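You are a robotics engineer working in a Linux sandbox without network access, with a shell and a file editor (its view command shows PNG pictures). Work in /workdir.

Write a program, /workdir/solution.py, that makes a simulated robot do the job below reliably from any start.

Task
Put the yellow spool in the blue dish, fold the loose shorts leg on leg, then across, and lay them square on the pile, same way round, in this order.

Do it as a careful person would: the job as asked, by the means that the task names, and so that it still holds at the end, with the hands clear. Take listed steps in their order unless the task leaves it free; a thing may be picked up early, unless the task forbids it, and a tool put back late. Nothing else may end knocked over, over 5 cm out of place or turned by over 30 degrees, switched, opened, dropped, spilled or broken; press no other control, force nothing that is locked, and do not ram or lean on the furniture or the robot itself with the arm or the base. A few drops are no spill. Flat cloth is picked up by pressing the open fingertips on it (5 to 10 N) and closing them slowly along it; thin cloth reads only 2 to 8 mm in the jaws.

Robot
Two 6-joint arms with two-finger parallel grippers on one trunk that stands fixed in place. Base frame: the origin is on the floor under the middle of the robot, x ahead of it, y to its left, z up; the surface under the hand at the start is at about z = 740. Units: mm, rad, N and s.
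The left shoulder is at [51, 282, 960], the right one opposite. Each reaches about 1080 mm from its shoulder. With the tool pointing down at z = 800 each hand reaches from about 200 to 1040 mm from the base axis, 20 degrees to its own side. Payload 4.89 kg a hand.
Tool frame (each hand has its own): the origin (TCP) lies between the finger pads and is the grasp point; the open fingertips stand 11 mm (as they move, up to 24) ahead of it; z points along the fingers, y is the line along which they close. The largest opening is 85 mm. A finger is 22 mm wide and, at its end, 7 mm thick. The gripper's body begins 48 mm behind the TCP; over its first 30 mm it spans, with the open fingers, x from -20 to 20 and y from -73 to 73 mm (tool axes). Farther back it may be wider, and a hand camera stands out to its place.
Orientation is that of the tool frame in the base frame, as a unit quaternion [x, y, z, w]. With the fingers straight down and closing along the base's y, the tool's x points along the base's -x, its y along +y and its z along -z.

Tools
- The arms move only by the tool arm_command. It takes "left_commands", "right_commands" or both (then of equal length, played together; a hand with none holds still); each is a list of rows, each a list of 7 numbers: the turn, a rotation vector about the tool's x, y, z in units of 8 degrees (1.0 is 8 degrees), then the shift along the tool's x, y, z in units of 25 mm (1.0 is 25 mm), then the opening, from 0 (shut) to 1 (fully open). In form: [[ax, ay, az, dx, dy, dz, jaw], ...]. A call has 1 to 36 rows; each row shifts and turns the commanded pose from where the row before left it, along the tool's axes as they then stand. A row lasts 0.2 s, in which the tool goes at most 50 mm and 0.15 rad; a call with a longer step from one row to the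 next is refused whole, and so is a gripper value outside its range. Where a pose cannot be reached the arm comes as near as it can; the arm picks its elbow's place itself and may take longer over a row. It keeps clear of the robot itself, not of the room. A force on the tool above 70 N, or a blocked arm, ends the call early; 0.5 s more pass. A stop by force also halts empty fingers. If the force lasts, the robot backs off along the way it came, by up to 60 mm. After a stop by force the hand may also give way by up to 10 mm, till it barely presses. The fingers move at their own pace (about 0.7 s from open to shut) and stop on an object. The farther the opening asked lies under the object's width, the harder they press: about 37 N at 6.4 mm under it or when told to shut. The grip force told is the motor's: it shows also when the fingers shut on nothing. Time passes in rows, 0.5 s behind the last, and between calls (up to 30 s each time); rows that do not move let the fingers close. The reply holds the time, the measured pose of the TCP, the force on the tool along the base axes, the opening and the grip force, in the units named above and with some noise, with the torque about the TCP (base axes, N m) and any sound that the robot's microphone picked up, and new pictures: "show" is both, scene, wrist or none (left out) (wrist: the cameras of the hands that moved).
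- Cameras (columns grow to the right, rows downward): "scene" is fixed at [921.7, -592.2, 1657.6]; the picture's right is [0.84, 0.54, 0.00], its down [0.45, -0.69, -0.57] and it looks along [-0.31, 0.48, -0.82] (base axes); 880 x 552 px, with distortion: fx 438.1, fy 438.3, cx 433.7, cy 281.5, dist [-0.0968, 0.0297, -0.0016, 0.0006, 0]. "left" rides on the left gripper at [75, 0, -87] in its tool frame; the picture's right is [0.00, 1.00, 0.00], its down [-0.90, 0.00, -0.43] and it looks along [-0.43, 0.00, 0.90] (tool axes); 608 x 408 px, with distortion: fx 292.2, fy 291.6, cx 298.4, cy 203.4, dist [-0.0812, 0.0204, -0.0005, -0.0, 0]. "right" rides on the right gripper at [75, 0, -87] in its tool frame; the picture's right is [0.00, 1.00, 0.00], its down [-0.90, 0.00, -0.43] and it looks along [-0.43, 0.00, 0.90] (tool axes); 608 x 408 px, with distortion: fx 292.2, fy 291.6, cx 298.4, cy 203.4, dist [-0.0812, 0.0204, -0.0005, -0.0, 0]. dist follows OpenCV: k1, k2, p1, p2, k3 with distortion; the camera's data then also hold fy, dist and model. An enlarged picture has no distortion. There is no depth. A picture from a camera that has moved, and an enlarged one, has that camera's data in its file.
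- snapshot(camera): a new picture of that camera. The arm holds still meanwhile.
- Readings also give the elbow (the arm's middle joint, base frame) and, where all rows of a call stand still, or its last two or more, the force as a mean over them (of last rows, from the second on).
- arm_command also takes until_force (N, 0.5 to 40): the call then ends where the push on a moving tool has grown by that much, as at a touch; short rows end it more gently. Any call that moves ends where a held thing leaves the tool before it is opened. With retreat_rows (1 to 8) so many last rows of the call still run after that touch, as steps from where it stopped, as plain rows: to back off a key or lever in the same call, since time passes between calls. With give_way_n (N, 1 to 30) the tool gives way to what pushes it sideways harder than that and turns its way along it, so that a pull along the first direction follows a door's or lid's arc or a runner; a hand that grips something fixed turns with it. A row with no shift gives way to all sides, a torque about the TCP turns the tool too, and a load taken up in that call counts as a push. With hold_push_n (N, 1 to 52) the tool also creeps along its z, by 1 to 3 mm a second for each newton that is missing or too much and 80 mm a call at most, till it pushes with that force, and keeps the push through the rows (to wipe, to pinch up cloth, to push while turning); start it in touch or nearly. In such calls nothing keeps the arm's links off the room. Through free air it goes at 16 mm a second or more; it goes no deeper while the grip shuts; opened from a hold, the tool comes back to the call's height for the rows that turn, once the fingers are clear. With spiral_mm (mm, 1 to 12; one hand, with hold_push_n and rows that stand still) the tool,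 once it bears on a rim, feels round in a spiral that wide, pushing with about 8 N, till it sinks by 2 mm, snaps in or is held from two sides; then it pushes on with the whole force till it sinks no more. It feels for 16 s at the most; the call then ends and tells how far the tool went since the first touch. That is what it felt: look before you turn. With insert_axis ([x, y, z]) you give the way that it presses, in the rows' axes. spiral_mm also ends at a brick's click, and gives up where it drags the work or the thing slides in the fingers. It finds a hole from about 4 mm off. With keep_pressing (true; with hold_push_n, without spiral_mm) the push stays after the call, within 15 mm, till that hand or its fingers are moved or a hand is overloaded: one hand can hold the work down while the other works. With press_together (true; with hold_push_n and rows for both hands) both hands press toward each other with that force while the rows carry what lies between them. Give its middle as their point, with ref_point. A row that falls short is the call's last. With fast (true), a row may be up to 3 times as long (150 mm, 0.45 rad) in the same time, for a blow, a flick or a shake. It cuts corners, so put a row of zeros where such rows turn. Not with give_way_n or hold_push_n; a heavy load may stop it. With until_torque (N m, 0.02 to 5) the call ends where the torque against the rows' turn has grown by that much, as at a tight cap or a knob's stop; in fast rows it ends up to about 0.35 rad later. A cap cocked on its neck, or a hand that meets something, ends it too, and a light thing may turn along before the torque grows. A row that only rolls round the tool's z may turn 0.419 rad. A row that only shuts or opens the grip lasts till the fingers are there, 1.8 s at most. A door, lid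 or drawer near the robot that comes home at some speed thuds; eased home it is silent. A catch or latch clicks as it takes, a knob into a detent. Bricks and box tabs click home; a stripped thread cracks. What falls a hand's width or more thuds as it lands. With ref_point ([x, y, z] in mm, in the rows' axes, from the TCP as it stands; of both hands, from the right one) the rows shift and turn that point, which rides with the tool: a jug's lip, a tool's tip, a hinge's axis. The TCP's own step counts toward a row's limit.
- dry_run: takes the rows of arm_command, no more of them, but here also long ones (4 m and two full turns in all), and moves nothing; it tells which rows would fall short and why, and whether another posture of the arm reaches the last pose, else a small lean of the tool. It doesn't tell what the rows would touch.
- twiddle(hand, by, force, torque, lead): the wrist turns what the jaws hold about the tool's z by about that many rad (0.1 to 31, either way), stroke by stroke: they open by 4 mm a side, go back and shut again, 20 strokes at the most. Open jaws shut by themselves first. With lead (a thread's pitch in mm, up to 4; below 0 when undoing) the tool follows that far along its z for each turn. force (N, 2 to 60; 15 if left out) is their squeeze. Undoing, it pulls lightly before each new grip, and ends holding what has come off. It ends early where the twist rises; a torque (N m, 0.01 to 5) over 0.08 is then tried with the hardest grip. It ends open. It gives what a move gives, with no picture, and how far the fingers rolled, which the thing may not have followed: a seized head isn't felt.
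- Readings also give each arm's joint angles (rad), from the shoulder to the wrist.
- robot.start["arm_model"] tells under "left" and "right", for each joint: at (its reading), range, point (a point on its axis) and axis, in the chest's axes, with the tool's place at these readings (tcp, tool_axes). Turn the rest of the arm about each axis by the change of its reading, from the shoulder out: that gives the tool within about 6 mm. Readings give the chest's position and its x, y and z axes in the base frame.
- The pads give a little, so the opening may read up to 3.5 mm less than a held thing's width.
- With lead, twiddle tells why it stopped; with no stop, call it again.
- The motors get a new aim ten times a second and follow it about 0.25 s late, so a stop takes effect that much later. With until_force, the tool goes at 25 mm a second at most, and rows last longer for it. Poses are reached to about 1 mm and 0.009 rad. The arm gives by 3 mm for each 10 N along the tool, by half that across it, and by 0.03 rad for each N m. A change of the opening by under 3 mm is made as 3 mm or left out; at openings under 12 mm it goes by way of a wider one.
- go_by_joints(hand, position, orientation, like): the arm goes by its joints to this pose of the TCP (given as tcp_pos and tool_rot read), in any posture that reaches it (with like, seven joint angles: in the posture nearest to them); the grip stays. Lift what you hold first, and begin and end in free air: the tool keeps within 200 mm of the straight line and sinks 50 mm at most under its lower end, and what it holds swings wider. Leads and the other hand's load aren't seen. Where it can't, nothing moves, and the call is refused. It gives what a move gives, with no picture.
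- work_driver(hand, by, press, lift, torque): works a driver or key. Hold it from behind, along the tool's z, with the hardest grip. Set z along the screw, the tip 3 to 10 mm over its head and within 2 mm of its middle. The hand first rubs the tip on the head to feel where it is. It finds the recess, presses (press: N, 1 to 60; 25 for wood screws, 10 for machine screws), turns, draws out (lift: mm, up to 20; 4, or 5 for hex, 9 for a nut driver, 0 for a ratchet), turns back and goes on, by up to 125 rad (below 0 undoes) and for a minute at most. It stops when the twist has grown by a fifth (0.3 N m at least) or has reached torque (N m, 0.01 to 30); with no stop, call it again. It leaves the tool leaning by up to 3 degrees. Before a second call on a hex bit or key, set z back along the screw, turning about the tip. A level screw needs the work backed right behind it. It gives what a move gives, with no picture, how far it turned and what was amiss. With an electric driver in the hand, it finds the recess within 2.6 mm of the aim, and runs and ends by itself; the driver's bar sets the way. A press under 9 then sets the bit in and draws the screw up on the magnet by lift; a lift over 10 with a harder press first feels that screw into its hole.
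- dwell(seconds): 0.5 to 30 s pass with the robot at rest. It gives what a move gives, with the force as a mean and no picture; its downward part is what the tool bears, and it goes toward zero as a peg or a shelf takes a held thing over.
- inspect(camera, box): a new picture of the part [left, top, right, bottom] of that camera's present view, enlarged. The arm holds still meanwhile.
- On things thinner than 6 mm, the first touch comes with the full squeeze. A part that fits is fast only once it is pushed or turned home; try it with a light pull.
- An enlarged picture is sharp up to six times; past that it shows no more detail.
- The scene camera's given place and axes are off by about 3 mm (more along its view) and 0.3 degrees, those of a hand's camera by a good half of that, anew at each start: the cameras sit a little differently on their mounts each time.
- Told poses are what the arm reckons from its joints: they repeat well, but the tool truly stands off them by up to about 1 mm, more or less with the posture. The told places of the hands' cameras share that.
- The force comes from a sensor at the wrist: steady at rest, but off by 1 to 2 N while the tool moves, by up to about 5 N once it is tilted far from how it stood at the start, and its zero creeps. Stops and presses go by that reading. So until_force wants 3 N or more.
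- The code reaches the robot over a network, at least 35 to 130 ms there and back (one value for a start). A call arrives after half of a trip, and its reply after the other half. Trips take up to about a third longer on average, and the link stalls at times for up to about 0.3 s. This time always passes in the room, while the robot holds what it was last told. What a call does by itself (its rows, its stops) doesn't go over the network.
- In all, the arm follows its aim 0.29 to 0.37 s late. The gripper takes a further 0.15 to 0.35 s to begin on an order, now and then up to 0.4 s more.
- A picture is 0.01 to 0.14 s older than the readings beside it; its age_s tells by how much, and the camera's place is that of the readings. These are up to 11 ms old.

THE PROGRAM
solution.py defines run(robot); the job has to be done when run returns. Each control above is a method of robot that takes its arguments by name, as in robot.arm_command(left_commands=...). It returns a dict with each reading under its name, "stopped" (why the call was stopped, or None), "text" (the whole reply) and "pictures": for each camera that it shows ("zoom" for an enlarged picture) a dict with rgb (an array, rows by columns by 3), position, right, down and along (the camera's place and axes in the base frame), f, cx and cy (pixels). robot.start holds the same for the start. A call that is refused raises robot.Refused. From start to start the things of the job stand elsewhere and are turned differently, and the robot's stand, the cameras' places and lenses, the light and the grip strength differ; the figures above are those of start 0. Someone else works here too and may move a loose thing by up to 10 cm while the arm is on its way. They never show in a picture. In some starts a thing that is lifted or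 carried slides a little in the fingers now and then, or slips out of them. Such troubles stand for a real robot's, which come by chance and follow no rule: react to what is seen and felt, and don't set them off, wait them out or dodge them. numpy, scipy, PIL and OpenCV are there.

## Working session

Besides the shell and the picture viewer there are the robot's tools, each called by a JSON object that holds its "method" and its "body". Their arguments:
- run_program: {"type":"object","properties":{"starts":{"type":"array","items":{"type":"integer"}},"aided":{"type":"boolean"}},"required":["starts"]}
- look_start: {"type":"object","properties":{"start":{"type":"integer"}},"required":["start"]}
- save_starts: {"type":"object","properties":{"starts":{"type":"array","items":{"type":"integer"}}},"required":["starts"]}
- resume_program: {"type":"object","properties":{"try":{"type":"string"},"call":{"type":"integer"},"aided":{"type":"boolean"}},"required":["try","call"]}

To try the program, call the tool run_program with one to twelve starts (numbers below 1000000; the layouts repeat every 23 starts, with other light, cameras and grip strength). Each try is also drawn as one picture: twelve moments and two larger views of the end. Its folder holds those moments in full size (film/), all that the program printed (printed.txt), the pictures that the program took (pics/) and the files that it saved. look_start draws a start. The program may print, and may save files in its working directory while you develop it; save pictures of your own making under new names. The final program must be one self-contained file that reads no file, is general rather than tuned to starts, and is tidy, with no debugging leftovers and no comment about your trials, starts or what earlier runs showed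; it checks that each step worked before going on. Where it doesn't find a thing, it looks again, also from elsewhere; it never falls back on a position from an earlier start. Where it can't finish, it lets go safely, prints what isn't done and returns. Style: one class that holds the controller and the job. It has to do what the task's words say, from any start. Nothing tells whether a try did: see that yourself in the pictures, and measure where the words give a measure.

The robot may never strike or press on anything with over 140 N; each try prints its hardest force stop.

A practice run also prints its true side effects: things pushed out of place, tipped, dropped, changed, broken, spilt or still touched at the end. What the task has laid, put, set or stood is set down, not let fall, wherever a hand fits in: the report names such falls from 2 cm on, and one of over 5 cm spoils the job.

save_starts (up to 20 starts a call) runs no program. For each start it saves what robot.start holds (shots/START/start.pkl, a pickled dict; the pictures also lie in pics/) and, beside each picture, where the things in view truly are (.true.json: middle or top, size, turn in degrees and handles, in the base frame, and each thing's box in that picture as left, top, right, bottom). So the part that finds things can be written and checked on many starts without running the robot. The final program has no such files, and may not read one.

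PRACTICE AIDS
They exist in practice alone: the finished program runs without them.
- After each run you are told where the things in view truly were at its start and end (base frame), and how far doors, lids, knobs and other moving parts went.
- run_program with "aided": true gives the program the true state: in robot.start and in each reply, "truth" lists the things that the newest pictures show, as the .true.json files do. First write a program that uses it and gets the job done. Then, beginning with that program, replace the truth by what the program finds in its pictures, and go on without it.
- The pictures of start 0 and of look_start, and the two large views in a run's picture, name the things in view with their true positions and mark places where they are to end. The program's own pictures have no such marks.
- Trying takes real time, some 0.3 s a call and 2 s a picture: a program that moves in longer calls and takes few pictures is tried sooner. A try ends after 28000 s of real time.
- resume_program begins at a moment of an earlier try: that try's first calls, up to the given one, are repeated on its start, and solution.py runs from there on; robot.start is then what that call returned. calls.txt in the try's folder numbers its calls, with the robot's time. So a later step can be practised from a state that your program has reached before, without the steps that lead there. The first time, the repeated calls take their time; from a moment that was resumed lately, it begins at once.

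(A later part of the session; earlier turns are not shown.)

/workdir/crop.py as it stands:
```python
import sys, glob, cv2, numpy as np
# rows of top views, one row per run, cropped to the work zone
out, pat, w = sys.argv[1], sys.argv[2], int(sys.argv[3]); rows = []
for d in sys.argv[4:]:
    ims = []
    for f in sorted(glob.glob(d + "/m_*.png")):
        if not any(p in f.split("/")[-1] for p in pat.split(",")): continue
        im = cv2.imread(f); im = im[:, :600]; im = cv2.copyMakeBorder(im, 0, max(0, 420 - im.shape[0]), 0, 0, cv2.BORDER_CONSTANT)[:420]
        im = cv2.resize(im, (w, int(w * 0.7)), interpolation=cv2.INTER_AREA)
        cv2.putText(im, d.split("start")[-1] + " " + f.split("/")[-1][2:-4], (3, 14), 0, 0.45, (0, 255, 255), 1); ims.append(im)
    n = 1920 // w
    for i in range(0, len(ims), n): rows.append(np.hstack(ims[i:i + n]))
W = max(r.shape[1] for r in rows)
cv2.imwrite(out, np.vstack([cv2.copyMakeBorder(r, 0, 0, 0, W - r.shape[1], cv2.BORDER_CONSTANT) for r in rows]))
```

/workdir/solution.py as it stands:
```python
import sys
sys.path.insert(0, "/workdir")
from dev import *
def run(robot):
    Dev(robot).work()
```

{"method": "run_program", "body": {"starts": [25,40,45,33,41,34,30,26,28,37,32,43], "aided": true}}

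```text
start 25: the program crashed; ended at 1158 s after 537 calls; force stops 8, the hardest at 70 N; side effects: none; picture: runs/024_start25/film.png
truly, at the start (base frame, mm): yellow spool middle [468.0, -125.0, 758.0], turned -155.0 degrees; fold dish top [535.0, -300.0, 744.0], turned 5.0 degrees; loose pinstripe shorts middle [568.0, 206.0, 776.0], its own corners (two of the hem, then the upper outer ends) [[520.0, 222.0, 741.0], [515.0, 104.0, 741.0], [624.0, 83.0, 744.0], [659.0, 229.0, 742.0]], the middle of its top edge [582.0, 129.0, 741.0], 18% lying open; blue dish middle [535.0, -300.0, 751.0], turned 5.0 degrees
truly, at the end (base frame, mm): yellow spool middle [535.0, -299.0, 762.0], turned -175.0 degrees; fold dish top [535.0, -300.0, 744.0], turned 5.0 degrees; loose pinstripe shorts middle [551.0, 112.0, 749.0], its own corners (two of the hem, then the upper outer ends) [[340.0, -190.0, 744.0], [441.0, 395.0, 741.0], [776.0, 223.0, 741.0], [749.0, -42.0, 742.0]], the middle of its top edge [747.0, 75.0, 772.0], 68% lying open; blue dish middle [535.0, -300.0, 751.0], turned 5.0 degrees
Not done (stopped in row 7 (right hand): the force on the tool passed its limit at 70 N (the readings are from after the stop); the commanded pose is now the measured one): folding the shorts and laying them on the pile; making sure that the spool is still in the dish
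Traceback (most recent call last):
  File "solution.py", line 5, in run
    Dev(robot).work()
    ~~~~~~~~~~~~~~~^^
  File "/workdir/job.py", line 1198, in work
    self.let_go()
    ~~~~~~~~~~~^^
  File "/workdir/job.py", line 1182, in let_go
    return self.put_down()
           ~~~~~~~~~~~~~^^
  File "/workdir/job.py", line 913, in put_down
    self.release(holders)
    ~~~~~~~~~~~~^^^^^^^^^
  File "/workdir/job.py", line 706, in release
    self.move({h: (None, None, opening / FULL_GAP) for h in hands},
    ~~~~~~~~~^^^^^^^^^^^^^^^^^^^^^^^^^^^^^^^^^^^^^^^^^^^^^^^^^^^^^^
  File "/workdir/job.py", line 328, in move
    for first in range(0, max(map(len, tracks.values())), 36):
                          ~~~^^^^^^^^^^^^^^^^^^^^^^^^^^^
ValueError: max() iterable argument is empty

start 40: the program crashed; ended at 278 s after 120 calls; force stops 0; side effects: none; picture: runs/024_start40/film.png
truly, at the start (base frame, mm): yellow spool middle [706.0, -243.0, 758.0], turned -6.0 degrees; fold dish top [731.0, -117.0, 744.0], turned 172.0 degrees; loose pinstripe shorts middle [653.0, 250.0, 776.0], its own corners (two of the hem, then the upper outer ends) [[602.0, 250.0, 741.0], [634.0, 137.0, 741.0], [745.0, 151.0, 744.0], [732.0, 301.0, 742.0]], the middle of its top edge [690.0, 181.0, 741.0], 17% lying open; blue dish middle [731.0, -117.0, 751.0], turned 172.0 degrees
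truly, at the end (base frame, mm): yellow spool middle [729.0, -117.0, 762.0], turned 172.0 degrees; fold dish top [731.0, -117.0, 744.0], turned 172.0 degrees; loose pinstripe shorts middle [765.0, -518.0, 787.0], its own corners (two of the hem, then the upper outer ends) [[797.0, -639.0, 774.0], [822.0, -640.0, 792.0], [897.0, -570.0, 774.0], [884.0, -587.0, 782.0]], the middle of its top edge [913.0, -412.0, 800.0], 25% lying open; blue dish middle [731.0, -117.0, 751.0], turned 172.0 degrees
The spool is in the dish, and the shorts lie folded on the pile.
Traceback (most recent call last):
  File "solution.py", line 5, in run
    Dev(robot).work()
    ~~~~~~~~~~~~~~~^^
  File "/workdir/job.py", line 1198, in work
    self.let_go()
    ~~~~~~~~~~~^^
  File "/workdir/job.py", line 1182, in let_go
    return self.put_down()
           ~~~~~~~~~~~~~^^
  File "/workdir/job.py", line 913, in put_down
    self.release(holders)
    ~~~~~~~~~~~~^^^^^^^^^
  File "/workdir/job.py", line 706, in release
    self.move({h: (None, None, opening / FULL_GAP) for h in hands},
    ~~~~~~~~~^^^^^^^^^^^^^^^^^^^^^^^^^^^^^^^^^^^^^^^^^^^^^^^^^^^^^^
  File "/workdir/job.py", line 328, in move
    for first in range(0, max(map(len, tracks.values())), 36):
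                          ~~~^^^^^^^^^^^^^^^^^^^^^^^^^^^
ValueError: max() iterable argument is empty

start 45: the program crashed; ended at 1315 s after 525 calls; force stops 0; side effects: none; picture: runs/024_start45/film.png
truly, at the start (base frame, mm): yellow spool middle [634.0, -106.0, 758.0], turned -79.0 degrees; fold dish top [848.0, -420.0, 744.0], turned -90.0 degrees; loose pinstripe shorts middle [691.0, 202.0, 776.0], its own corners (two of the hem, then the upper outer ends) [[642.0, 219.0, 741.0], [636.0, 101.0, 741.0], [745.0, 78.0, 744.0], [781.0, 224.0, 742.0]], the middle of its top edge [703.0, 125.0, 741.0], 17% lying open; blue dish middle [848.0, -420.0, 751.0], turned -90.0 degrees
truly, at the end (base frame, mm): yellow spool middle [849.0, -422.0, 762.0], turned -90.0 degrees; fold dish top [848.0, -420.0, 744.0], turned -90.0 degrees; loose pinstripe shorts middle [602.0, 54.0, 748.0], its own corners (two of the hem, then the upper outer ends) [[395.0, 362.0, 742.0], [378.0, -200.0, 741.0], [815.0, -103.0, 742.0], [826.0, 225.0, 746.0]], the middle of its top edge [812.0, 54.0, 748.0], 71% lying open
Not done (the shorts are not in the hand): folding the shorts and laying them on the pile; making sure that the spool is still in the dish
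Traceback (most recent call last):
  File "solution.py", line 5, in run
    Dev(robot).work()
    ~~~~~~~~~~~~~~~^^
  File "/workdir/job.py", line 1198, in work
    self.let_go()
    ~~~~~~~~~~~^^
  File "/workdir/job.py", line 1182, in let_go
    return self.put_down()
           ~~~~~~~~~~~~~^^
  File "/workdir/job.py", line 913, in put_down
    self.release(holders)
    ~~~~~~~~~~~~^^^^^^^^^
  File "/workdir/job.py", line 706, in release
    self.move({h: (None, None, opening / FULL_GAP) for h in hands},
    ~~~~~~~~~^^^^^^^^^^^^^^^^^^^^^^^^^^^^^^^^^^^^^^^^^^^^^^^^^^^^^^
  File "/workdir/job.py", line 328, in move
    for first in range(0, max(map(len, tracks.values())), 36):
                          ~~~^^^^^^^^^^^^^^^^^^^^^^^^^^^
ValueError: max() iterable argument is empty

start 33: the program crashed; ended at 439 s after 196 calls; force stops 0; side effects: none; picture: runs/024_start33/film.png
truly, at the start (base frame, mm): yellow spool middle [592.0, -184.0, 758.0], turned -114.0 degrees; fold dish top [748.0, -570.0, 744.0], turned -90.0 degrees; loose pinstripe shorts middle [543.0, 2.0, 776.0], its own corners (two of the hem, then the upper outer ends) [[492.0, -2.0, 741.0], [533.0, -113.0, 741.0], [642.0, -91.0, 744.0], [618.0, 58.0, 742.0]], the middle of its top edge [585.0, -64.0, 741.0], 17% lying open; blue dish middle [748.0, -570.0, 751.0], turned -90.0 degrees
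truly, at the end (base frame, mm): yellow spool middle [748.0, -569.0, 762.0], turned 90.0 degrees; fold dish top [748.0, -570.0, 744.0], turned -90.0 degrees; loose pinstripe shorts middle [446.0, -725.0, 783.0], its own corners (two of the hem, then the upper outer ends) [[547.0, -838.0, 807.0], [541.0, -849.0, 775.0], [591.0, -742.0, 799.0], [597.0, -730.0, 775.0]], the middle of its top edge [560.0, -573.0, 794.0], 28% lying open; blue dish middle [748.0, -570.0, 751.0], turned -90.0 degrees; folded pinstripe shorts middle [489.0, -747.0, 764.0], turned -76.0 degrees
The spool is in the dish, and the shorts lie folded on the pile.
Traceback (most recent call last):
  File "solution.py", line 5, in run
    Dev(robot).work()
    ~~~~~~~~~~~~~~~^^
  File "/workdir/job.py", line 1198, in work
    self.let_go()
    ~~~~~~~~~~~^^
  File "/workdir/job.py", line 1182, in let_go
    return self.put_down()
           ~~~~~~~~~~~~~^^
  File "/workdir/job.py", line 913, in put_down
    self.release(holders)
    ~~~~~~~~~~~~^^^^^^^^^
  File "/workdir/job.py", line 706, in release
    self.move({h: (None, None, opening / FULL_GAP) for h in hands},
    ~~~~~~~~~^^^^^^^^^^^^^^^^^^^^^^^^^^^^^^^^^^^^^^^^^^^^^^^^^^^^^^
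  File "/workdir/job.py", line 328, in move
    for first in range(0, max(map(len, tracks.values())), 36):
                          ~~~^^^^^^^^^^^^^^^^^^^^^^^^^^^
ValueError: max() iterable argument is empty

start 41: the program crashed; ended at 278 s after 119 calls; force stops 5, the hardest at 70 N; side effects: suit shorts is still touched; picture: runs/024_start41/film.png
truly, at the start (base frame, mm): yellow spool middle [406.0, -301.0, 758.0], turned 75.0 degrees; fold dish top [698.0, -470.0, 744.0], turned -90.0 degrees; loose pinstripe shorts middle [504.0, 193.0, 776.0], its own corners (two of the hem, then the upper outer ends) [[453.0, 197.0, 741.0], [477.0, 81.0, 741.0], [588.0, 86.0, 744.0], [586.0, 237.0, 742.0]], the middle of its top edge [536.0, 121.0, 741.0], 17% lying open; blue dish middle [698.0, -470.0, 751.0], turned -90.0 degrees; folded pinstripe shorts middle [446.0, -561.0, 764.0], turned -76.0 degrees; folded pinstripe shorts middle [431.0, -569.0, 748.0], turned -78.0 degrees
truly, at the end (base frame, mm): yellow spool middle [700.0, -472.0, 762.0], turned -90.0 degrees; fold dish top [698.0, -470.0, 744.0], turned -90.0 degrees; loose pinstripe shorts middle [463.0, 157.0, 748.0], its own corners (two of the hem, then the upper outer ends) [[246.0, -141.0, 742.0], [733.0, 186.0, 750.0], [401.0, 462.0, 754.0], [576.0, 150.0, 750.0]], the middle of its top edge [491.0, 310.0, 749.0], 57% lying open
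  File "/workdir/job.py", line 1171, in persist
    if step():
       ~~~~^^
  File "/workdir/job.py", line 1163, in advance
    self.spread_once(view, cloth)
    ~~~~~~~~~~~~~~~~^^^^^^^^^^^^^
  File "/workdir/job.py", line 947, in spread_once
    if len(hems) < 2 or not self.lay_by_hems(cloth, hems):
                            ~~~~~~~~~~~~~~~~^^^^^^^^^^^^^
  File "/workdir/job.py", line 879, in lay_by_hems
    self.pinch(poses)
    ~~~~~~~~~~^^^^^^^
  File "/workdir/job.py", line 693, in pinch
    self.move({"rows": 2}, {"rows": 6, **{h: (self.pos(h) + slack[h] + 0.2 * poses[h][1][:, 0], None, 0.0) for h in poses}}, hold_push_n=push)
    ~~~~~~~~~^^^^^^^^^^^^^^^^^^^^^^^^^^^^^^^^^^^^^^^^^^^^^^^^^^^^^^^^^^^^^^^^^^^^^^^^^^^^^^^^^^^^^^^^^^^^^^^^^^^^^^^^^^^^^^^^^^^^^^^^^^^^^^^^^
  File "/workdir/job.py", line 349, in move
    raise RuntimeError(stopped or "a hand fell short")
RuntimeError: stopped in row 8 (right hand): the force on the tool passed its limit at 70 N (the readings are from after the stop); the commanded pose is now the measured one

During handling of the above exception, another exception occurred:

Traceback (most recent call last):
  File "solution.py", line 5, in run
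    Dev(robot).work()
    ~~~~~~~~~~~~~~~^^
  File "/workdir/job.py", line 1192, in work
    self.persist(step, times)
    ~~~~~~~~~~~~^^^^^^^^^^^^^
  File "/workdir/job.py", line 1176, in persist
    self.let_go()
    ~~~~~~~~~~~^^
  File "/workdir/job.py", line 1182, in let_go
    return self.put_down()
           ~~~~~~~~~~~~~^^
  File "/workdir/job.py", line 913, in put_down
    self.release(holders)
    ~~~~~~~~~~~~^^^^^^^^^
  File "/workdir/job.py", line 706, in release
    self.move({h: (None, None, opening / FULL_GAP) for h in hands},
    ~~~~~~~~~^^^^^^^^^^^^^^^^^^^^^^^^^^^^^^^^^^^^^^^^^^^^^^^^^^^^^^
  File "/workdir/job.py", line 328, in move
    for first in range(0, max(map(len, tracks.values())), 36):
                          ~~~^^^^^^^^^^^^^^^^^^^^^^^^^^^
ValueError: max() iterable argument is empty

start 34: the program crashed; ended at 252 s after 115 calls; force stops 0; side effects: none; picture: runs/024_start34/film.png
truly, at the start (base frame, mm): yellow spool middle [357.0, -120.0, 758.0], turned -51.0 degrees; fold dish top [748.0, -370.0, 744.0], turned -90.0 degrees; loose pinstripe shorts middle [553.0, 280.0, 776.0], its own corners (two of the hem, then the upper outer ends) [[502.0, 290.0, 741.0], [512.0, 172.0, 741.0], [623.0, 164.0, 744.0], [640.0, 314.0, 742.0]], the middle of its top edge [575.0, 205.0, 741.0], 17% lying open; blue dish middle [748.0, -370.0, 751.0], turned -90.0 degrees
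truly, at the end (base frame, mm): yellow spool middle [749.0, -405.0, 762.0], turned -90.0 degrees; fold dish top [748.0, -370.0, 744.0], turned -90.0 degrees; loose pinstripe shorts middle [639.0, -562.0, 784.0], its own corners (two of the hem, then the upper outer ends) [[647.0, -755.0, 792.0], [723.0, -477.0, 742.0], [752.0, -441.0, 741.0], [706.0, -692.0, 776.0]], the middle of its top edge [766.0, -538.0, 809.0], 31% lying open; blue dish middle [748.0, -370.0, 751.0], turned -90.0 degrees; folded pinstripe shorts middle [620.0, -649.0, 764.0], turned -108.0 degrees; folded pinstripe shorts middle [609.0, -644.0, 748.0], turned -111.0 degrees
The spool is in the dish, and the shorts lie folded on the pile.
Traceback (most recent call last):
  File "solution.py", line 5, in run
    Dev(robot).work()
    ~~~~~~~~~~~~~~~^^
  File "/workdir/job.py", line 1198, in work
    self.let_go()
    ~~~~~~~~~~~^^
  File "/workdir/job.py", line 1182, in let_go
    return self.put_down()
           ~~~~~~~~~~~~~^^
  File "/workdir/job.py", line 913, in put_down
    self.release(holders)
    ~~~~~~~~~~~~^^^^^^^^^
  File "/workdir/job.py", line 706, in release
    self.move({h: (None, None, opening / FULL_GAP) for h in hands},
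    ~~~~~~~~~^^^^^^^^^^^^^^^^^^^^^^^^^^^^^^^^^^^^^^^^^^^^^^^^^^^^^^
  File "/workdir/job.py", line 328, in move
    for first in range(0, max(map(len, tracks.values())), 36):
                          ~~~^^^^^^^^^^^^^^^^^^^^^^^^^^^
ValueError: max() iterable argument is empty

start 30: the program crashed; ended at 1129 s after 458 calls; force stops 0; side effects: none; picture: runs/024_start30/film.png
truly, at the start (base frame, mm): yellow spool middle [759.0, -353.0, 758.0], turned -121.0 degrees; fold dish top [898.0, -620.0, 744.0], turned -90.0 degrees; loose pinstripe shorts middle [673.0, -33.0, 776.0], its own corners (two of the hem, then the upper outer ends) [[628.0, -9.0, 741.0], [606.0, -126.0, 741.0], [710.0, -163.0, 744.0], [767.0, -24.0, 742.0]], the middle of its top edge [675.0, -111.0, 741.0], 17% lying open; folded pinstripe shorts middle [604.0, -709.0, 764.0], turned -88.0 degrees; folded pinstripe shorts middle [586.0, -723.0, 748.0], turned -91.0 degrees
truly, at the end (base frame, mm): yellow spool middle [898.0, -618.0, 762.0], turned 89.0 degrees; fold dish top [898.0, -620.0, 744.0], turned -90.0 degrees; loose pinstripe shorts middle [650.0, 145.0, 767.0], its own corners (two of the hem, then the upper outer ends) [[663.0, 153.0, 746.0], [613.0, 185.0, 741.0], [712.0, 62.0, 768.0], [703.0, 136.0, 797.0]], the middle of its top edge [658.0, 48.0, 749.0], 17% lying open; folded pinstripe shorts middle [604.0, -709.0, 764.0], turned -88.0 degrees
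Traceback (most recent call last):
  File "/workdir/job.py", line 1171, in persist
    if step():
       ~~~~^^
  File "/workdir/job.py", line 1163, in advance
    self.spread_once(view, cloth)
    ~~~~~~~~~~~~~~~~^^^^^^^^^^^^^
  File "/workdir/job.py", line 948, in spread_once
    self.shake_out(cloth)
    ~~~~~~~~~~~~~~^^^^^^^
  File "/workdir/job.py", line 840, in shake_out
    self.take_tail("right", self.trail("left", *((570, 190, 660, 400) if self.shakes == 1 else (640, 250, 620, 400))))
                            ~~~~~~~~~~^^^^^^^^^^^^^^^^^^^^^^^^^^^^^^^^^^^^^^^^^^^^^^^^^^^^^^^^^^^^^^^^^^^^^^^^^^^^^^^
  File "/workdir/job.py", line 745, in trail
    self.move(*legs)
    ~~~~~~~~~^^^^^^^
  File "/workdir/job.py", line 349, in move
    raise RuntimeError(stopped or "a hand fell short")
RuntimeError: stopped in row 5 (left hand): the held thing left the tool; the commanded pose is now the measured one

During handling of the above exception, another exception occurred:

Traceback (most recent call last):
  File "solution.py", line 5, in run
    Dev(robot).work()
    ~~~~~~~~~~~~~~~^^
  File "/workdir/job.py", line 1192, in work
    self.persist(step, times)
    ~~~~~~~~~~~~^^^^^^^^^^^^^
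  File "/workdir/job.py", line 1176, in persist
    self.let_go()
    ~~~~~~~~~~~^^
  File "/workdir/job.py", line 1182, in let_go
    return self.put_down()
           ~~~~~~~~~~~~~^^
  File "/workdir/job.py", line 913, in put_down
    self.release(holders)
    ~~~~~~~~~~~~^^^^^^^^^
  File "/workdir/job.py", line 706, in release
    self.move({h: (None, None, opening / FULL_GAP) for h in hands},
    ~~~~~~~~~^^^^^^^^^^^^^^^^^^^^^^^^^^^^^^^^^^^^^^^^^^^^^^^^^^^^^^
  File "/workdir/job.py", line 328, in move
    for first in range(0, max(map(len, tracks.values())), 36):
                          ~~~^^^^^^^^^^^^^^^^^^^^^^^^^^^
ValueError: max() iterable argument is empty

start 26: the program crashed; ended at 1088 s after 536 calls; force stops 20, the hardest at 70 N; side effects: none; picture: runs/024_start26/film.png
truly, at the start (base frame, mm): yellow spool middle [400.0, -153.0, 758.0], turned -16.0 degrees; fold dish top [698.0, -320.0, 744.0], turned -90.0 degrees; loose pinstripe shorts middle [403.0, 299.0, 776.0], its own corners (two of the hem, then the upper outer ends) [[352.0, 304.0, 741.0], [373.0, 187.0, 741.0], [484.0, 190.0, 744.0], [487.0, 340.0, 742.0]], the middle of its top edge [433.0, 226.0, 741.0], 17% lying open; blue dish middle [698.0, -320.0, 751.0], turned -90.0 degrees
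truly, at the end (base frame, mm): yellow spool middle [701.0, -327.0, 762.0], turned -90.0 degrees; fold dish top [698.0, -320.0, 744.0], turned -90.0 degrees; loose pinstripe shorts middle [496.0, 156.0, 750.0], its own corners (two of the hem, then the upper outer ends) [[239.0, -102.0, 750.0], [412.0, 419.0, 741.0], [735.0, 228.0, 741.0], [657.0, -20.0, 752.0]], the middle of its top edge [679.0, 115.0, 747.0], 63% lying open; folded pinstripe shorts middle [440.0, -518.0, 764.0], turned -78.0 degrees; folded pinstripe shorts middle [426.0, -527.0, 748.0], turned -81.0 degrees
Not done (stopped in row 8 (right hand): the force on the tool passed its limit at 70 N (the readings are from after the stop); the commanded pose is now the measured one): folding the shorts and laying them on the pile; making sure that the spool is still in the dish
Traceback (most recent call last):
  File "solution.py", line 5, in run
    Dev(robot).work()
    ~~~~~~~~~~~~~~~^^
  File "/workdir/job.py", line 1198, in work
    self.let_go()
    ~~~~~~~~~~~^^
  File "/workdir/job.py", line 1182, in let_go
    return self.put_down()
           ~~~~~~~~~~~~~^^
  File "/workdir/job.py", line 913, in put_down
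    self.release(holders)
    ~~~~~~~~~~~~^^^^^^^^^
  File "/workdir/job.py", line 706, in release
    self.move({h: (None, None, opening / FULL_GAP) for h in hands},
    ~~~~~~~~~^^^^^^^^^^^^^^^^^^^^^^^^^^^^^^^^^^^^^^^^^^^^^^^^^^^^^^
  File "/workdir/job.py", line 328, in move
    for first in range(0, max(map(len, tracks.values())), 36):
                          ~~~^^^^^^^^^^^^^^^^^^^^^^^^^^^
ValueError: max() iterable argument is empty

start 28: the program crashed; ended at 133 s after 57 calls; force stops 0; side effects: none; picture: runs/024_start28/film.png
truly, at the start (base frame, mm): yellow spool middle [560.0, -167.0, 758.0], turned 73.0 degrees; fold dish top [798.0, -420.0, 744.0], turned -90.0 degrees; loose pinstripe shorts middle [536.0, 252.0, 776.0], its own corners (two of the hem, then the upper outer ends) [[485.0, 250.0, 741.0], [523.0, 138.0, 741.0], [633.0, 157.0, 744.0], [613.0, 306.0, 742.0]], the middle of its top edge [577.0, 185.0, 741.0], 17% lying open; folded pinstripe shorts middle [569.0, -553.0, 764.0], turned -81.0 degrees; blue dish middle [798.0, -420.0, 751.0], turned -90.0 degrees; folded pinstripe shorts middle [554.0, -564.0, 748.0], turned -83.0 degrees
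truly, at the end (base frame, mm): yellow spool middle [797.0, -419.0, 762.0], turned 90.0 degrees; fold dish top [798.0, -420.0, 744.0], turned -90.0 degrees; loose pinstripe shorts middle [532.0, 25.0, 758.0], its own corners (two of the hem, then the upper outer ends) [[434.0, -132.0, 741.0], [460.0, 310.0, 742.0], [675.0, 39.0, 743.0], [447.0, -168.0, 745.0]], the middle of its top edge [559.0, -49.0, 741.0], 32% lying open; folded pinstripe shorts middle [569.0, -553.0, 764.0], turned -81.0 degrees; folded pinstripe shorts middle [554.0, -564.0, 748.0], turned -83.0 degrees
Traceback (most recent call last):
  File "/workdir/job.py", line 1171, in persist
    if step():
       ~~~~^^
  File "/workdir/job.py", line 1163, in advance
    self.spread_once(view, cloth)
    ~~~~~~~~~~~~~~~~^^^^^^^^^^^^^
  File "/workdir/job.py", line 948, in spread_once
    self.shake_out(cloth)
    ~~~~~~~~~~~~~~^^^^^^^
  File "/workdir/job.py", line 840, in shake_out
    self.take_tail("right", self.trail("left", *((570, 190, 660, 400) if self.shakes == 1 else (640, 250, 620, 400))))
                            ~~~~~~~~~~^^^^^^^^^^^^^^^^^^^^^^^^^^^^^^^^^^^^^^^^^^^^^^^^^^^^^^^^^^^^^^^^^^^^^^^^^^^^^^^
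  File "/workdir/job.py", line 745, in trail
    self.move(*legs)
    ~~~~~~~~~^^^^^^^
  File "/workdir/job.py", line 349, in move
    raise RuntimeError(stopped or "a hand fell short")
RuntimeError: stopped in row 6 (left hand): the held thing left the tool; the commanded pose is now the measured one

During handling of the above exception, another exception occurred:

Traceback (most recent call last):
  File "solution.py", line 5, in run
    Dev(robot).work()
    ~~~~~~~~~~~~~~~^^
  File "/workdir/job.py", line 1192, in work
    self.persist(step, times)
    ~~~~~~~~~~~~^^^^^^^^^^^^^
  File "/workdir/job.py", line 1176, in persist
    self.let_go()
    ~~~~~~~~~~~^^
  File "/workdir/job.py", line 1182, in let_go
    return self.put_down()
           ~~~~~~~~~~~~~^^
  File "/workdir/job.py", line 913, in put_down
    self.release(holders)
    ~~~~~~~~~~~~^^^^^^^^^
  File "/workdir/job.py", line 706, in release
    self.move({h: (None, None, opening / FULL_GAP) for h in hands},
    ~~~~~~~~~^^^^^^^^^^^^^^^^^^^^^^^^^^^^^^^^^^^^^^^^^^^^^^^^^^^^^^
  File "/workdir/job.py", line 328, in move
    for first in range(0, max(map(len, tracks.values())), 36):
                          ~~~^^^^^^^^^^^^^^^^^^^^^^^^^^^
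ValueError: max() iterable argument is empty

start 37: the program crashed; ended at 325 s after 137 calls; force stops 0; side effects: none; picture: runs/024_start37/film.png
truly, at the start (base frame, mm): yellow spool middle [507.0, -127.0, 758.0], turned 155.0 degrees; fold dish top [848.0, -370.0, 744.0], turned -90.0 degrees; loose pinstripe shorts middle [613.0, 288.0, 776.0], its own corners (two of the hem, then the upper outer ends) [[563.0, 296.0, 741.0], [577.0, 179.0, 741.0], [688.0, 175.0, 744.0], [699.0, 325.0, 742.0]], the middle of its top edge [639.0, 214.0, 741.0], 17% lying open; blue dish middle [848.0, -370.0, 751.0], turned -90.0 degrees; folded pinstripe shorts middle [643.0, -618.0, 764.0], turned -95.0 degrees; folded pinstripe shorts middle [623.0, -623.0, 748.0], turned -98.0 degrees
truly, at the end (base frame, mm): yellow spool middle [851.0, -376.0, 762.0], turned -90.0 degrees; fold dish top [848.0, -370.0, 744.0], turned -90.0 degrees; loose pinstripe shorts middle [624.0, -598.0, 783.0], its own corners (two of the hem, then the upper outer ends) [[678.0, -735.0, 773.0], [674.0, -751.0, 798.0], [771.0, -660.0, 789.0], [754.0, -660.0, 796.0]], the middle of its top edge [774.0, -484.0, 793.0], 29% lying open; blue dish middle [848.0, -370.0, 751.0], turned -90.0 degrees; folded pinstripe shorts middle [642.0, -618.0, 764.0], turned -95.0 degrees; folded pinstripe shorts middle [623.0, -623.0, 748.0], turned -98.0 degrees
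The spool is in the dish, and the shorts lie folded on the pile.
Traceback (most recent call last):
  File "solution.py", line 5, in run
    Dev(robot).work()
    ~~~~~~~~~~~~~~~^^
  File "/workdir/job.py", line 1198, in work
    self.let_go()
    ~~~~~~~~~~~^^
  File "/workdir/job.py", line 1182, in let_go
    return self.put_down()
           ~~~~~~~~~~~~~^^
  File "/workdir/job.py", line 913, in put_down
    self.release(holders)
    ~~~~~~~~~~~~^^^^^^^^^
  File "/workdir/job.py", line 706, in release
    self.move({h: (None, None, opening / FULL_GAP) for h in hands},
    ~~~~~~~~~^^^^^^^^^^^^^^^^^^^^^^^^^^^^^^^^^^^^^^^^^^^^^^^^^^^^^^
  File "/workdir/job.py", line 328, in move
    for first in range(0, max(map(len, tracks.values())), 36):
                          ~~~^^^^^^^^^^^^^^^^^^^^^^^^^^^
ValueError: max() iterable argument is empty

start 32: the program crashed; ended at 355 s after 160 calls; force stops 0; side effects: none; picture: runs/024_start32/film.png
truly, at the start (base frame, mm): yellow spool middle [693.0, -167.0, 758.0], turned -134.0 degrees; fold dish top [898.0, -320.0, 744.0], turned -90.0 degrees; loose pinstripe shorts middle [687.0, 334.0, 776.0], its own corners (two of the hem, then the upper outer ends) [[642.0, 357.0, 741.0], [620.0, 240.0, 741.0], [725.0, 204.0, 744.0], [780.0, 344.0, 742.0]], the middle of its top edge [690.0, 256.0, 741.0], 17% lying open; folded pinstripe shorts middle [617.0, -489.0, 764.0], turned -91.0 degrees; folded pinstripe shorts middle [598.0, -501.0, 748.0], turned -94.0 degrees
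truly, at the end (base frame, mm): yellow spool middle [898.0, -320.0, 762.0], turned 90.0 degrees; fold dish top [898.0, -320.0, 744.0], turned -90.0 degrees; loose pinstripe shorts middle [600.0, -469.0, 783.0], its own corners (two of the hem, then the upper outer ends) [[660.0, -624.0, 778.0], [674.0, -572.0, 805.0], [757.0, -521.0, 779.0], [723.0, -519.0, 790.0]], the middle of its top edge [746.0, -344.0, 794.0], 29% lying open; blue dish middle [898.0, -320.0, 751.0], turned -90.0 degrees; folded pinstripe shorts middle [617.0, -490.0, 764.0], turned -91.0 degrees; folded pinstripe shorts middle [598.0, -501.0, 748.0], turned -94.0 degrees
The spool is in the dish, and the shorts lie folded on the pile.
Traceback (most recent call last):
  File "solution.py", line 5, in run
    Dev(robot).work()
    ~~~~~~~~~~~~~~~^^
  File "/workdir/job.py", line 1198, in work
    self.let_go()
    ~~~~~~~~~~~^^
  File "/workdir/job.py", line 1182, in let_go
    return self.put_down()
           ~~~~~~~~~~~~~^^
  File "/workdir/job.py", line 913, in put_down
    self.release(holders)
    ~~~~~~~~~~~~^^^^^^^^^
  File "/workdir/job.py", line 706, in release
    self.move({h: (None, None, opening / FULL_GAP) for h in hands},
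    ~~~~~~~~~^^^^^^^^^^^^^^^^^^^^^^^^^^^^^^^^^^^^^^^^^^^^^^^^^^^^^^
  File "/workdir/job.py", line 328, in move
    for first in range(0, max(map(len, tracks.values())), 36):
                          ~~~^^^^^^^^^^^^^^^^^^^^^^^^^^^
ValueError: max() iterable argument is empty

start 43: the program crashed; ended at 714 s after 293 calls; force stops 0; side effects: none; picture: runs/024_start43/film.png
truly, at the start (base frame, mm): yellow spool middle [567.0, -28.0, 758.0], turned 134.0 degrees; fold dish top [848.0, -270.0, 744.0], turned -90.0 degrees; loose pinstripe shorts middle [572.0, 383.0, 776.0], its own corners (two of the hem, then the upper outer ends) [[529.0, 411.0, 741.0], [494.0, 298.0, 741.0], [594.0, 249.0, 744.0], [666.0, 382.0, 742.0]], the middle of its top edge [565.0, 305.0, 741.0], 18% lying open; folded pinstripe shorts middle [602.0, -415.0, 764.0], turned -106.0 degrees; folded pinstripe shorts middle [589.0, -412.0, 748.0], turned -109.0 degrees; blue dish middle [848.0, -270.0, 751.0], turned -90.0 degrees
truly, at the end (base frame, mm): yellow spool middle [848.0, -272.0, 762.0], turned -90.0 degrees; fold dish top [848.0, -270.0, 744.0], turned -90.0 degrees; loose pinstripe shorts middle [737.0, 250.0, 760.0], its own corners (two of the hem, then the upper outer ends) [[809.0, 299.0, 753.0], [492.0, 471.0, 756.0], [854.0, 276.0, 769.0], [901.0, 242.0, 744.0]], the middle of its top edge [858.0, 120.0, 773.0], 30% lying open; folded pinstripe shorts middle [602.0, -415.0, 764.0], turned -106.0 degrees; folded pinstripe shorts middle [589.0, -412.0, 748.0], turned -109.0 degrees
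Traceback (most recent call last):
  File "/workdir/job.py", line 1171, in persist
    if step():
       ~~~~^^
  File "/workdir/job.py", line 1163, in advance
    self.spread_once(view, cloth)
    ~~~~~~~~~~~~~~~~^^^^^^^^^^^^^
  File "/workdir/job.py", line 948, in spread_once
    self.shake_out(cloth)
    ~~~~~~~~~~~~~~^^^^^^^
  File "/workdir/job.py", line 840, in shake_out
    self.take_tail("right", self.trail("left", *((570, 190, 660, 400) if self.shakes == 1 else (640, 250, 620, 400))))
                            ~~~~~~~~~~^^^^^^^^^^^^^^^^^^^^^^^^^^^^^^^^^^^^^^^^^^^^^^^^^^^^^^^^^^^^^^^^^^^^^^^^^^^^^^^
  File "/workdir/job.py", line 745, in trail
    self.move(*legs)
    ~~~~~~~~~^^^^^^^
  File "/workdir/job.py", line 349, in move
    raise RuntimeError(stopped or "a hand fell short")
RuntimeError: stopped in row 7 (left hand): the held thing left the tool; the commanded pose is now the measured one

During handling of the above exception, another exception occurred:

Traceback (most recent call last):
  File "solution.py", line 5, in run
    Dev(robot).work()
    ~~~~~~~~~~~~~~~^^
  File "/workdir/job.py", line 1192, in work
    self.persist(step, times)
    ~~~~~~~~~~~~^^^^^^^^^^^^^
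  File "/workdir/job.py", line 1176, in persist
    self.let_go()
    ~~~~~~~~~~~^^
  File "/workdir/job.py", line 1182, in let_go
    return self.put_down()
           ~~~~~~~~~~~~~^^
  File "/workdir/job.py", line 913, in put_down
    self.release(holders)
    ~~~~~~~~~~~~^^^^^^^^^
  File "/workdir/job.py", line 706, in release
    self.move({h: (None, None, opening / FULL_GAP) for h in hands},
    ~~~~~~~~~^^^^^^^^^^^^^^^^^^^^^^^^^^^^^^^^^^^^^^^^^^^^^^^^^^^^^^
  File "/workdir/job.py", line 328, in move
    for first in range(0, max(map(len, tracks.values())), 36):
                          ~~~^^^^^^^^^^^^^^^^^^^^^^^^^^^
ValueError: max() iterable argument is empty
```

```bash
cd /workdir; wc -l job.py; for d in runs/024_*; do echo == $d $(stat -c %y $d/solution.py | cut -c12-19) $(stat -c %y $d/log.txt| cut -c12-19) $(tail -1 $d/log.txt | cut -c1-16); grep -E "ERROR" $d/log.txt | cut -c16-90 | sort | uniq -c; grep -E "on pile|pile plan" $d/log.txt | cut -c1-110; done
```

```text
1202 job.py
== runs/024_start25 18:11:45 19:46:59 [ 5712 1157.9]
      1 ERROR stopped in row 6 (right hand): the force on the tool passed its limit
      2 ERROR stopped in row 7 (left hand): the force on the tool passed its limit 
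      2 ERROR stopped in row 7 (right hand): the force on the tool passed its limit
      1 ERROR stopped in row 8 (left hand): the force on the tool passed its limit 
      2 ERROR stopped in row 8 (right hand): the force on the tool passed its limit
== runs/024_start26 18:12:30 19:29:41 [ 4630 1088.1]
      1 ERROR stopped in row 6 (right hand): the force on the tool passed its limit
      5 ERROR stopped in row 7 (right hand): the force on the tool passed its limit
     14 ERROR stopped in row 8 (right hand): the force on the tool passed its limit
== runs/024_start28 18:12:32 18:29:02 [ 989 132.5] E
      1 ERROR stopped in row 6 (left hand): the held thing left the tool; the comma
== runs/024_start30 18:12:36 19:58:38 [ 6361 1128.7] E
      1 ERROR stopped in row 5 (left hand): the held thing left the tool; the comma
      2 ERROR the shorts are not in the hand
== runs/024_start32 18:11:49 18:53:48 [ 2517 355.2] s
[ 2175  312.2] pile plan 0 (0.4, 12, 0, [(20, 20), (-12, 20)], [[40, 40, 32, 32, 30, 28, 28, 28], [0, 0, 0, 0,
[ 2508  349.2] on pile 1.0 8.7876
== runs/024_start33 18:11:46 19:02:59 [ 3072 438.8] s
[ 2723  392.4] pile plan 20 (1.2, 15, 0, [(32, -8), (-12, -22)], [[55, 47, 47, 47, 43, 53, 56, 56], [3, 3, 3, 
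[ 3063  433.3] on pile 0.9953677443751182 30.362797
== runs/024_start34 18:11:48 18:41:18 [ 1768 251.9] s
[ 1345  196.5] pile plan 0 (3.3, 39, 0, [(28, 20), (-12, 20)], [[65, 64, 56, 51, 41, 34, 34, 34], [3, 3, 3, 3,
[ 1750  238.6] on pile 0.9717978848413631 141.80777
== runs/024_start37 18:11:47 18:51:59 [ 2410 324.6] s
[ 2014  276.2] pile plan 0 (1.6, 27, 0, [(20, 20), (-12, 20)], [[54, 55, 47, 47, 38, 29, 28, 28], [3, 3, 3, 3,
[ 2400  316.6] on pile 1.0 8.7876
== runs/024_start40 18:12:36 18:46:50 [ 2053 278.3] s
[ 1586  229.2] pile plan 0 (5.4, 45, 0, [(20, 20), (-12, 20)], [[70, 66, 56, 48, 40, 39, 39, 39], [23, 16, 3, 
[ 2044  272.2] on pile 0.9973532469987711 32.756596
== runs/024_start41 18:12:28 18:40:42 [ 1694 278.0]
      4 ERROR stopped in row 8 (right hand): the force on the tool passed its limit
== runs/024_start43 18:11:50 19:23:06 [ 4275 714.2] E
      1 ERROR stopped in row 6 (left hand): the held thing left the tool; the comma
      1 ERROR stopped in row 7 (left hand): the held thing left the tool; the comma
== runs/024_start45 18:12:35 20:10:56 [ 7100 1315.0]
      1 ERROR the shorts are not in the hand
```

```bash
cd /workdir && python3 crop.py v/s.jpg look 160 runs/024_start{25,45,41,26}
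```

```text
(no output)
```

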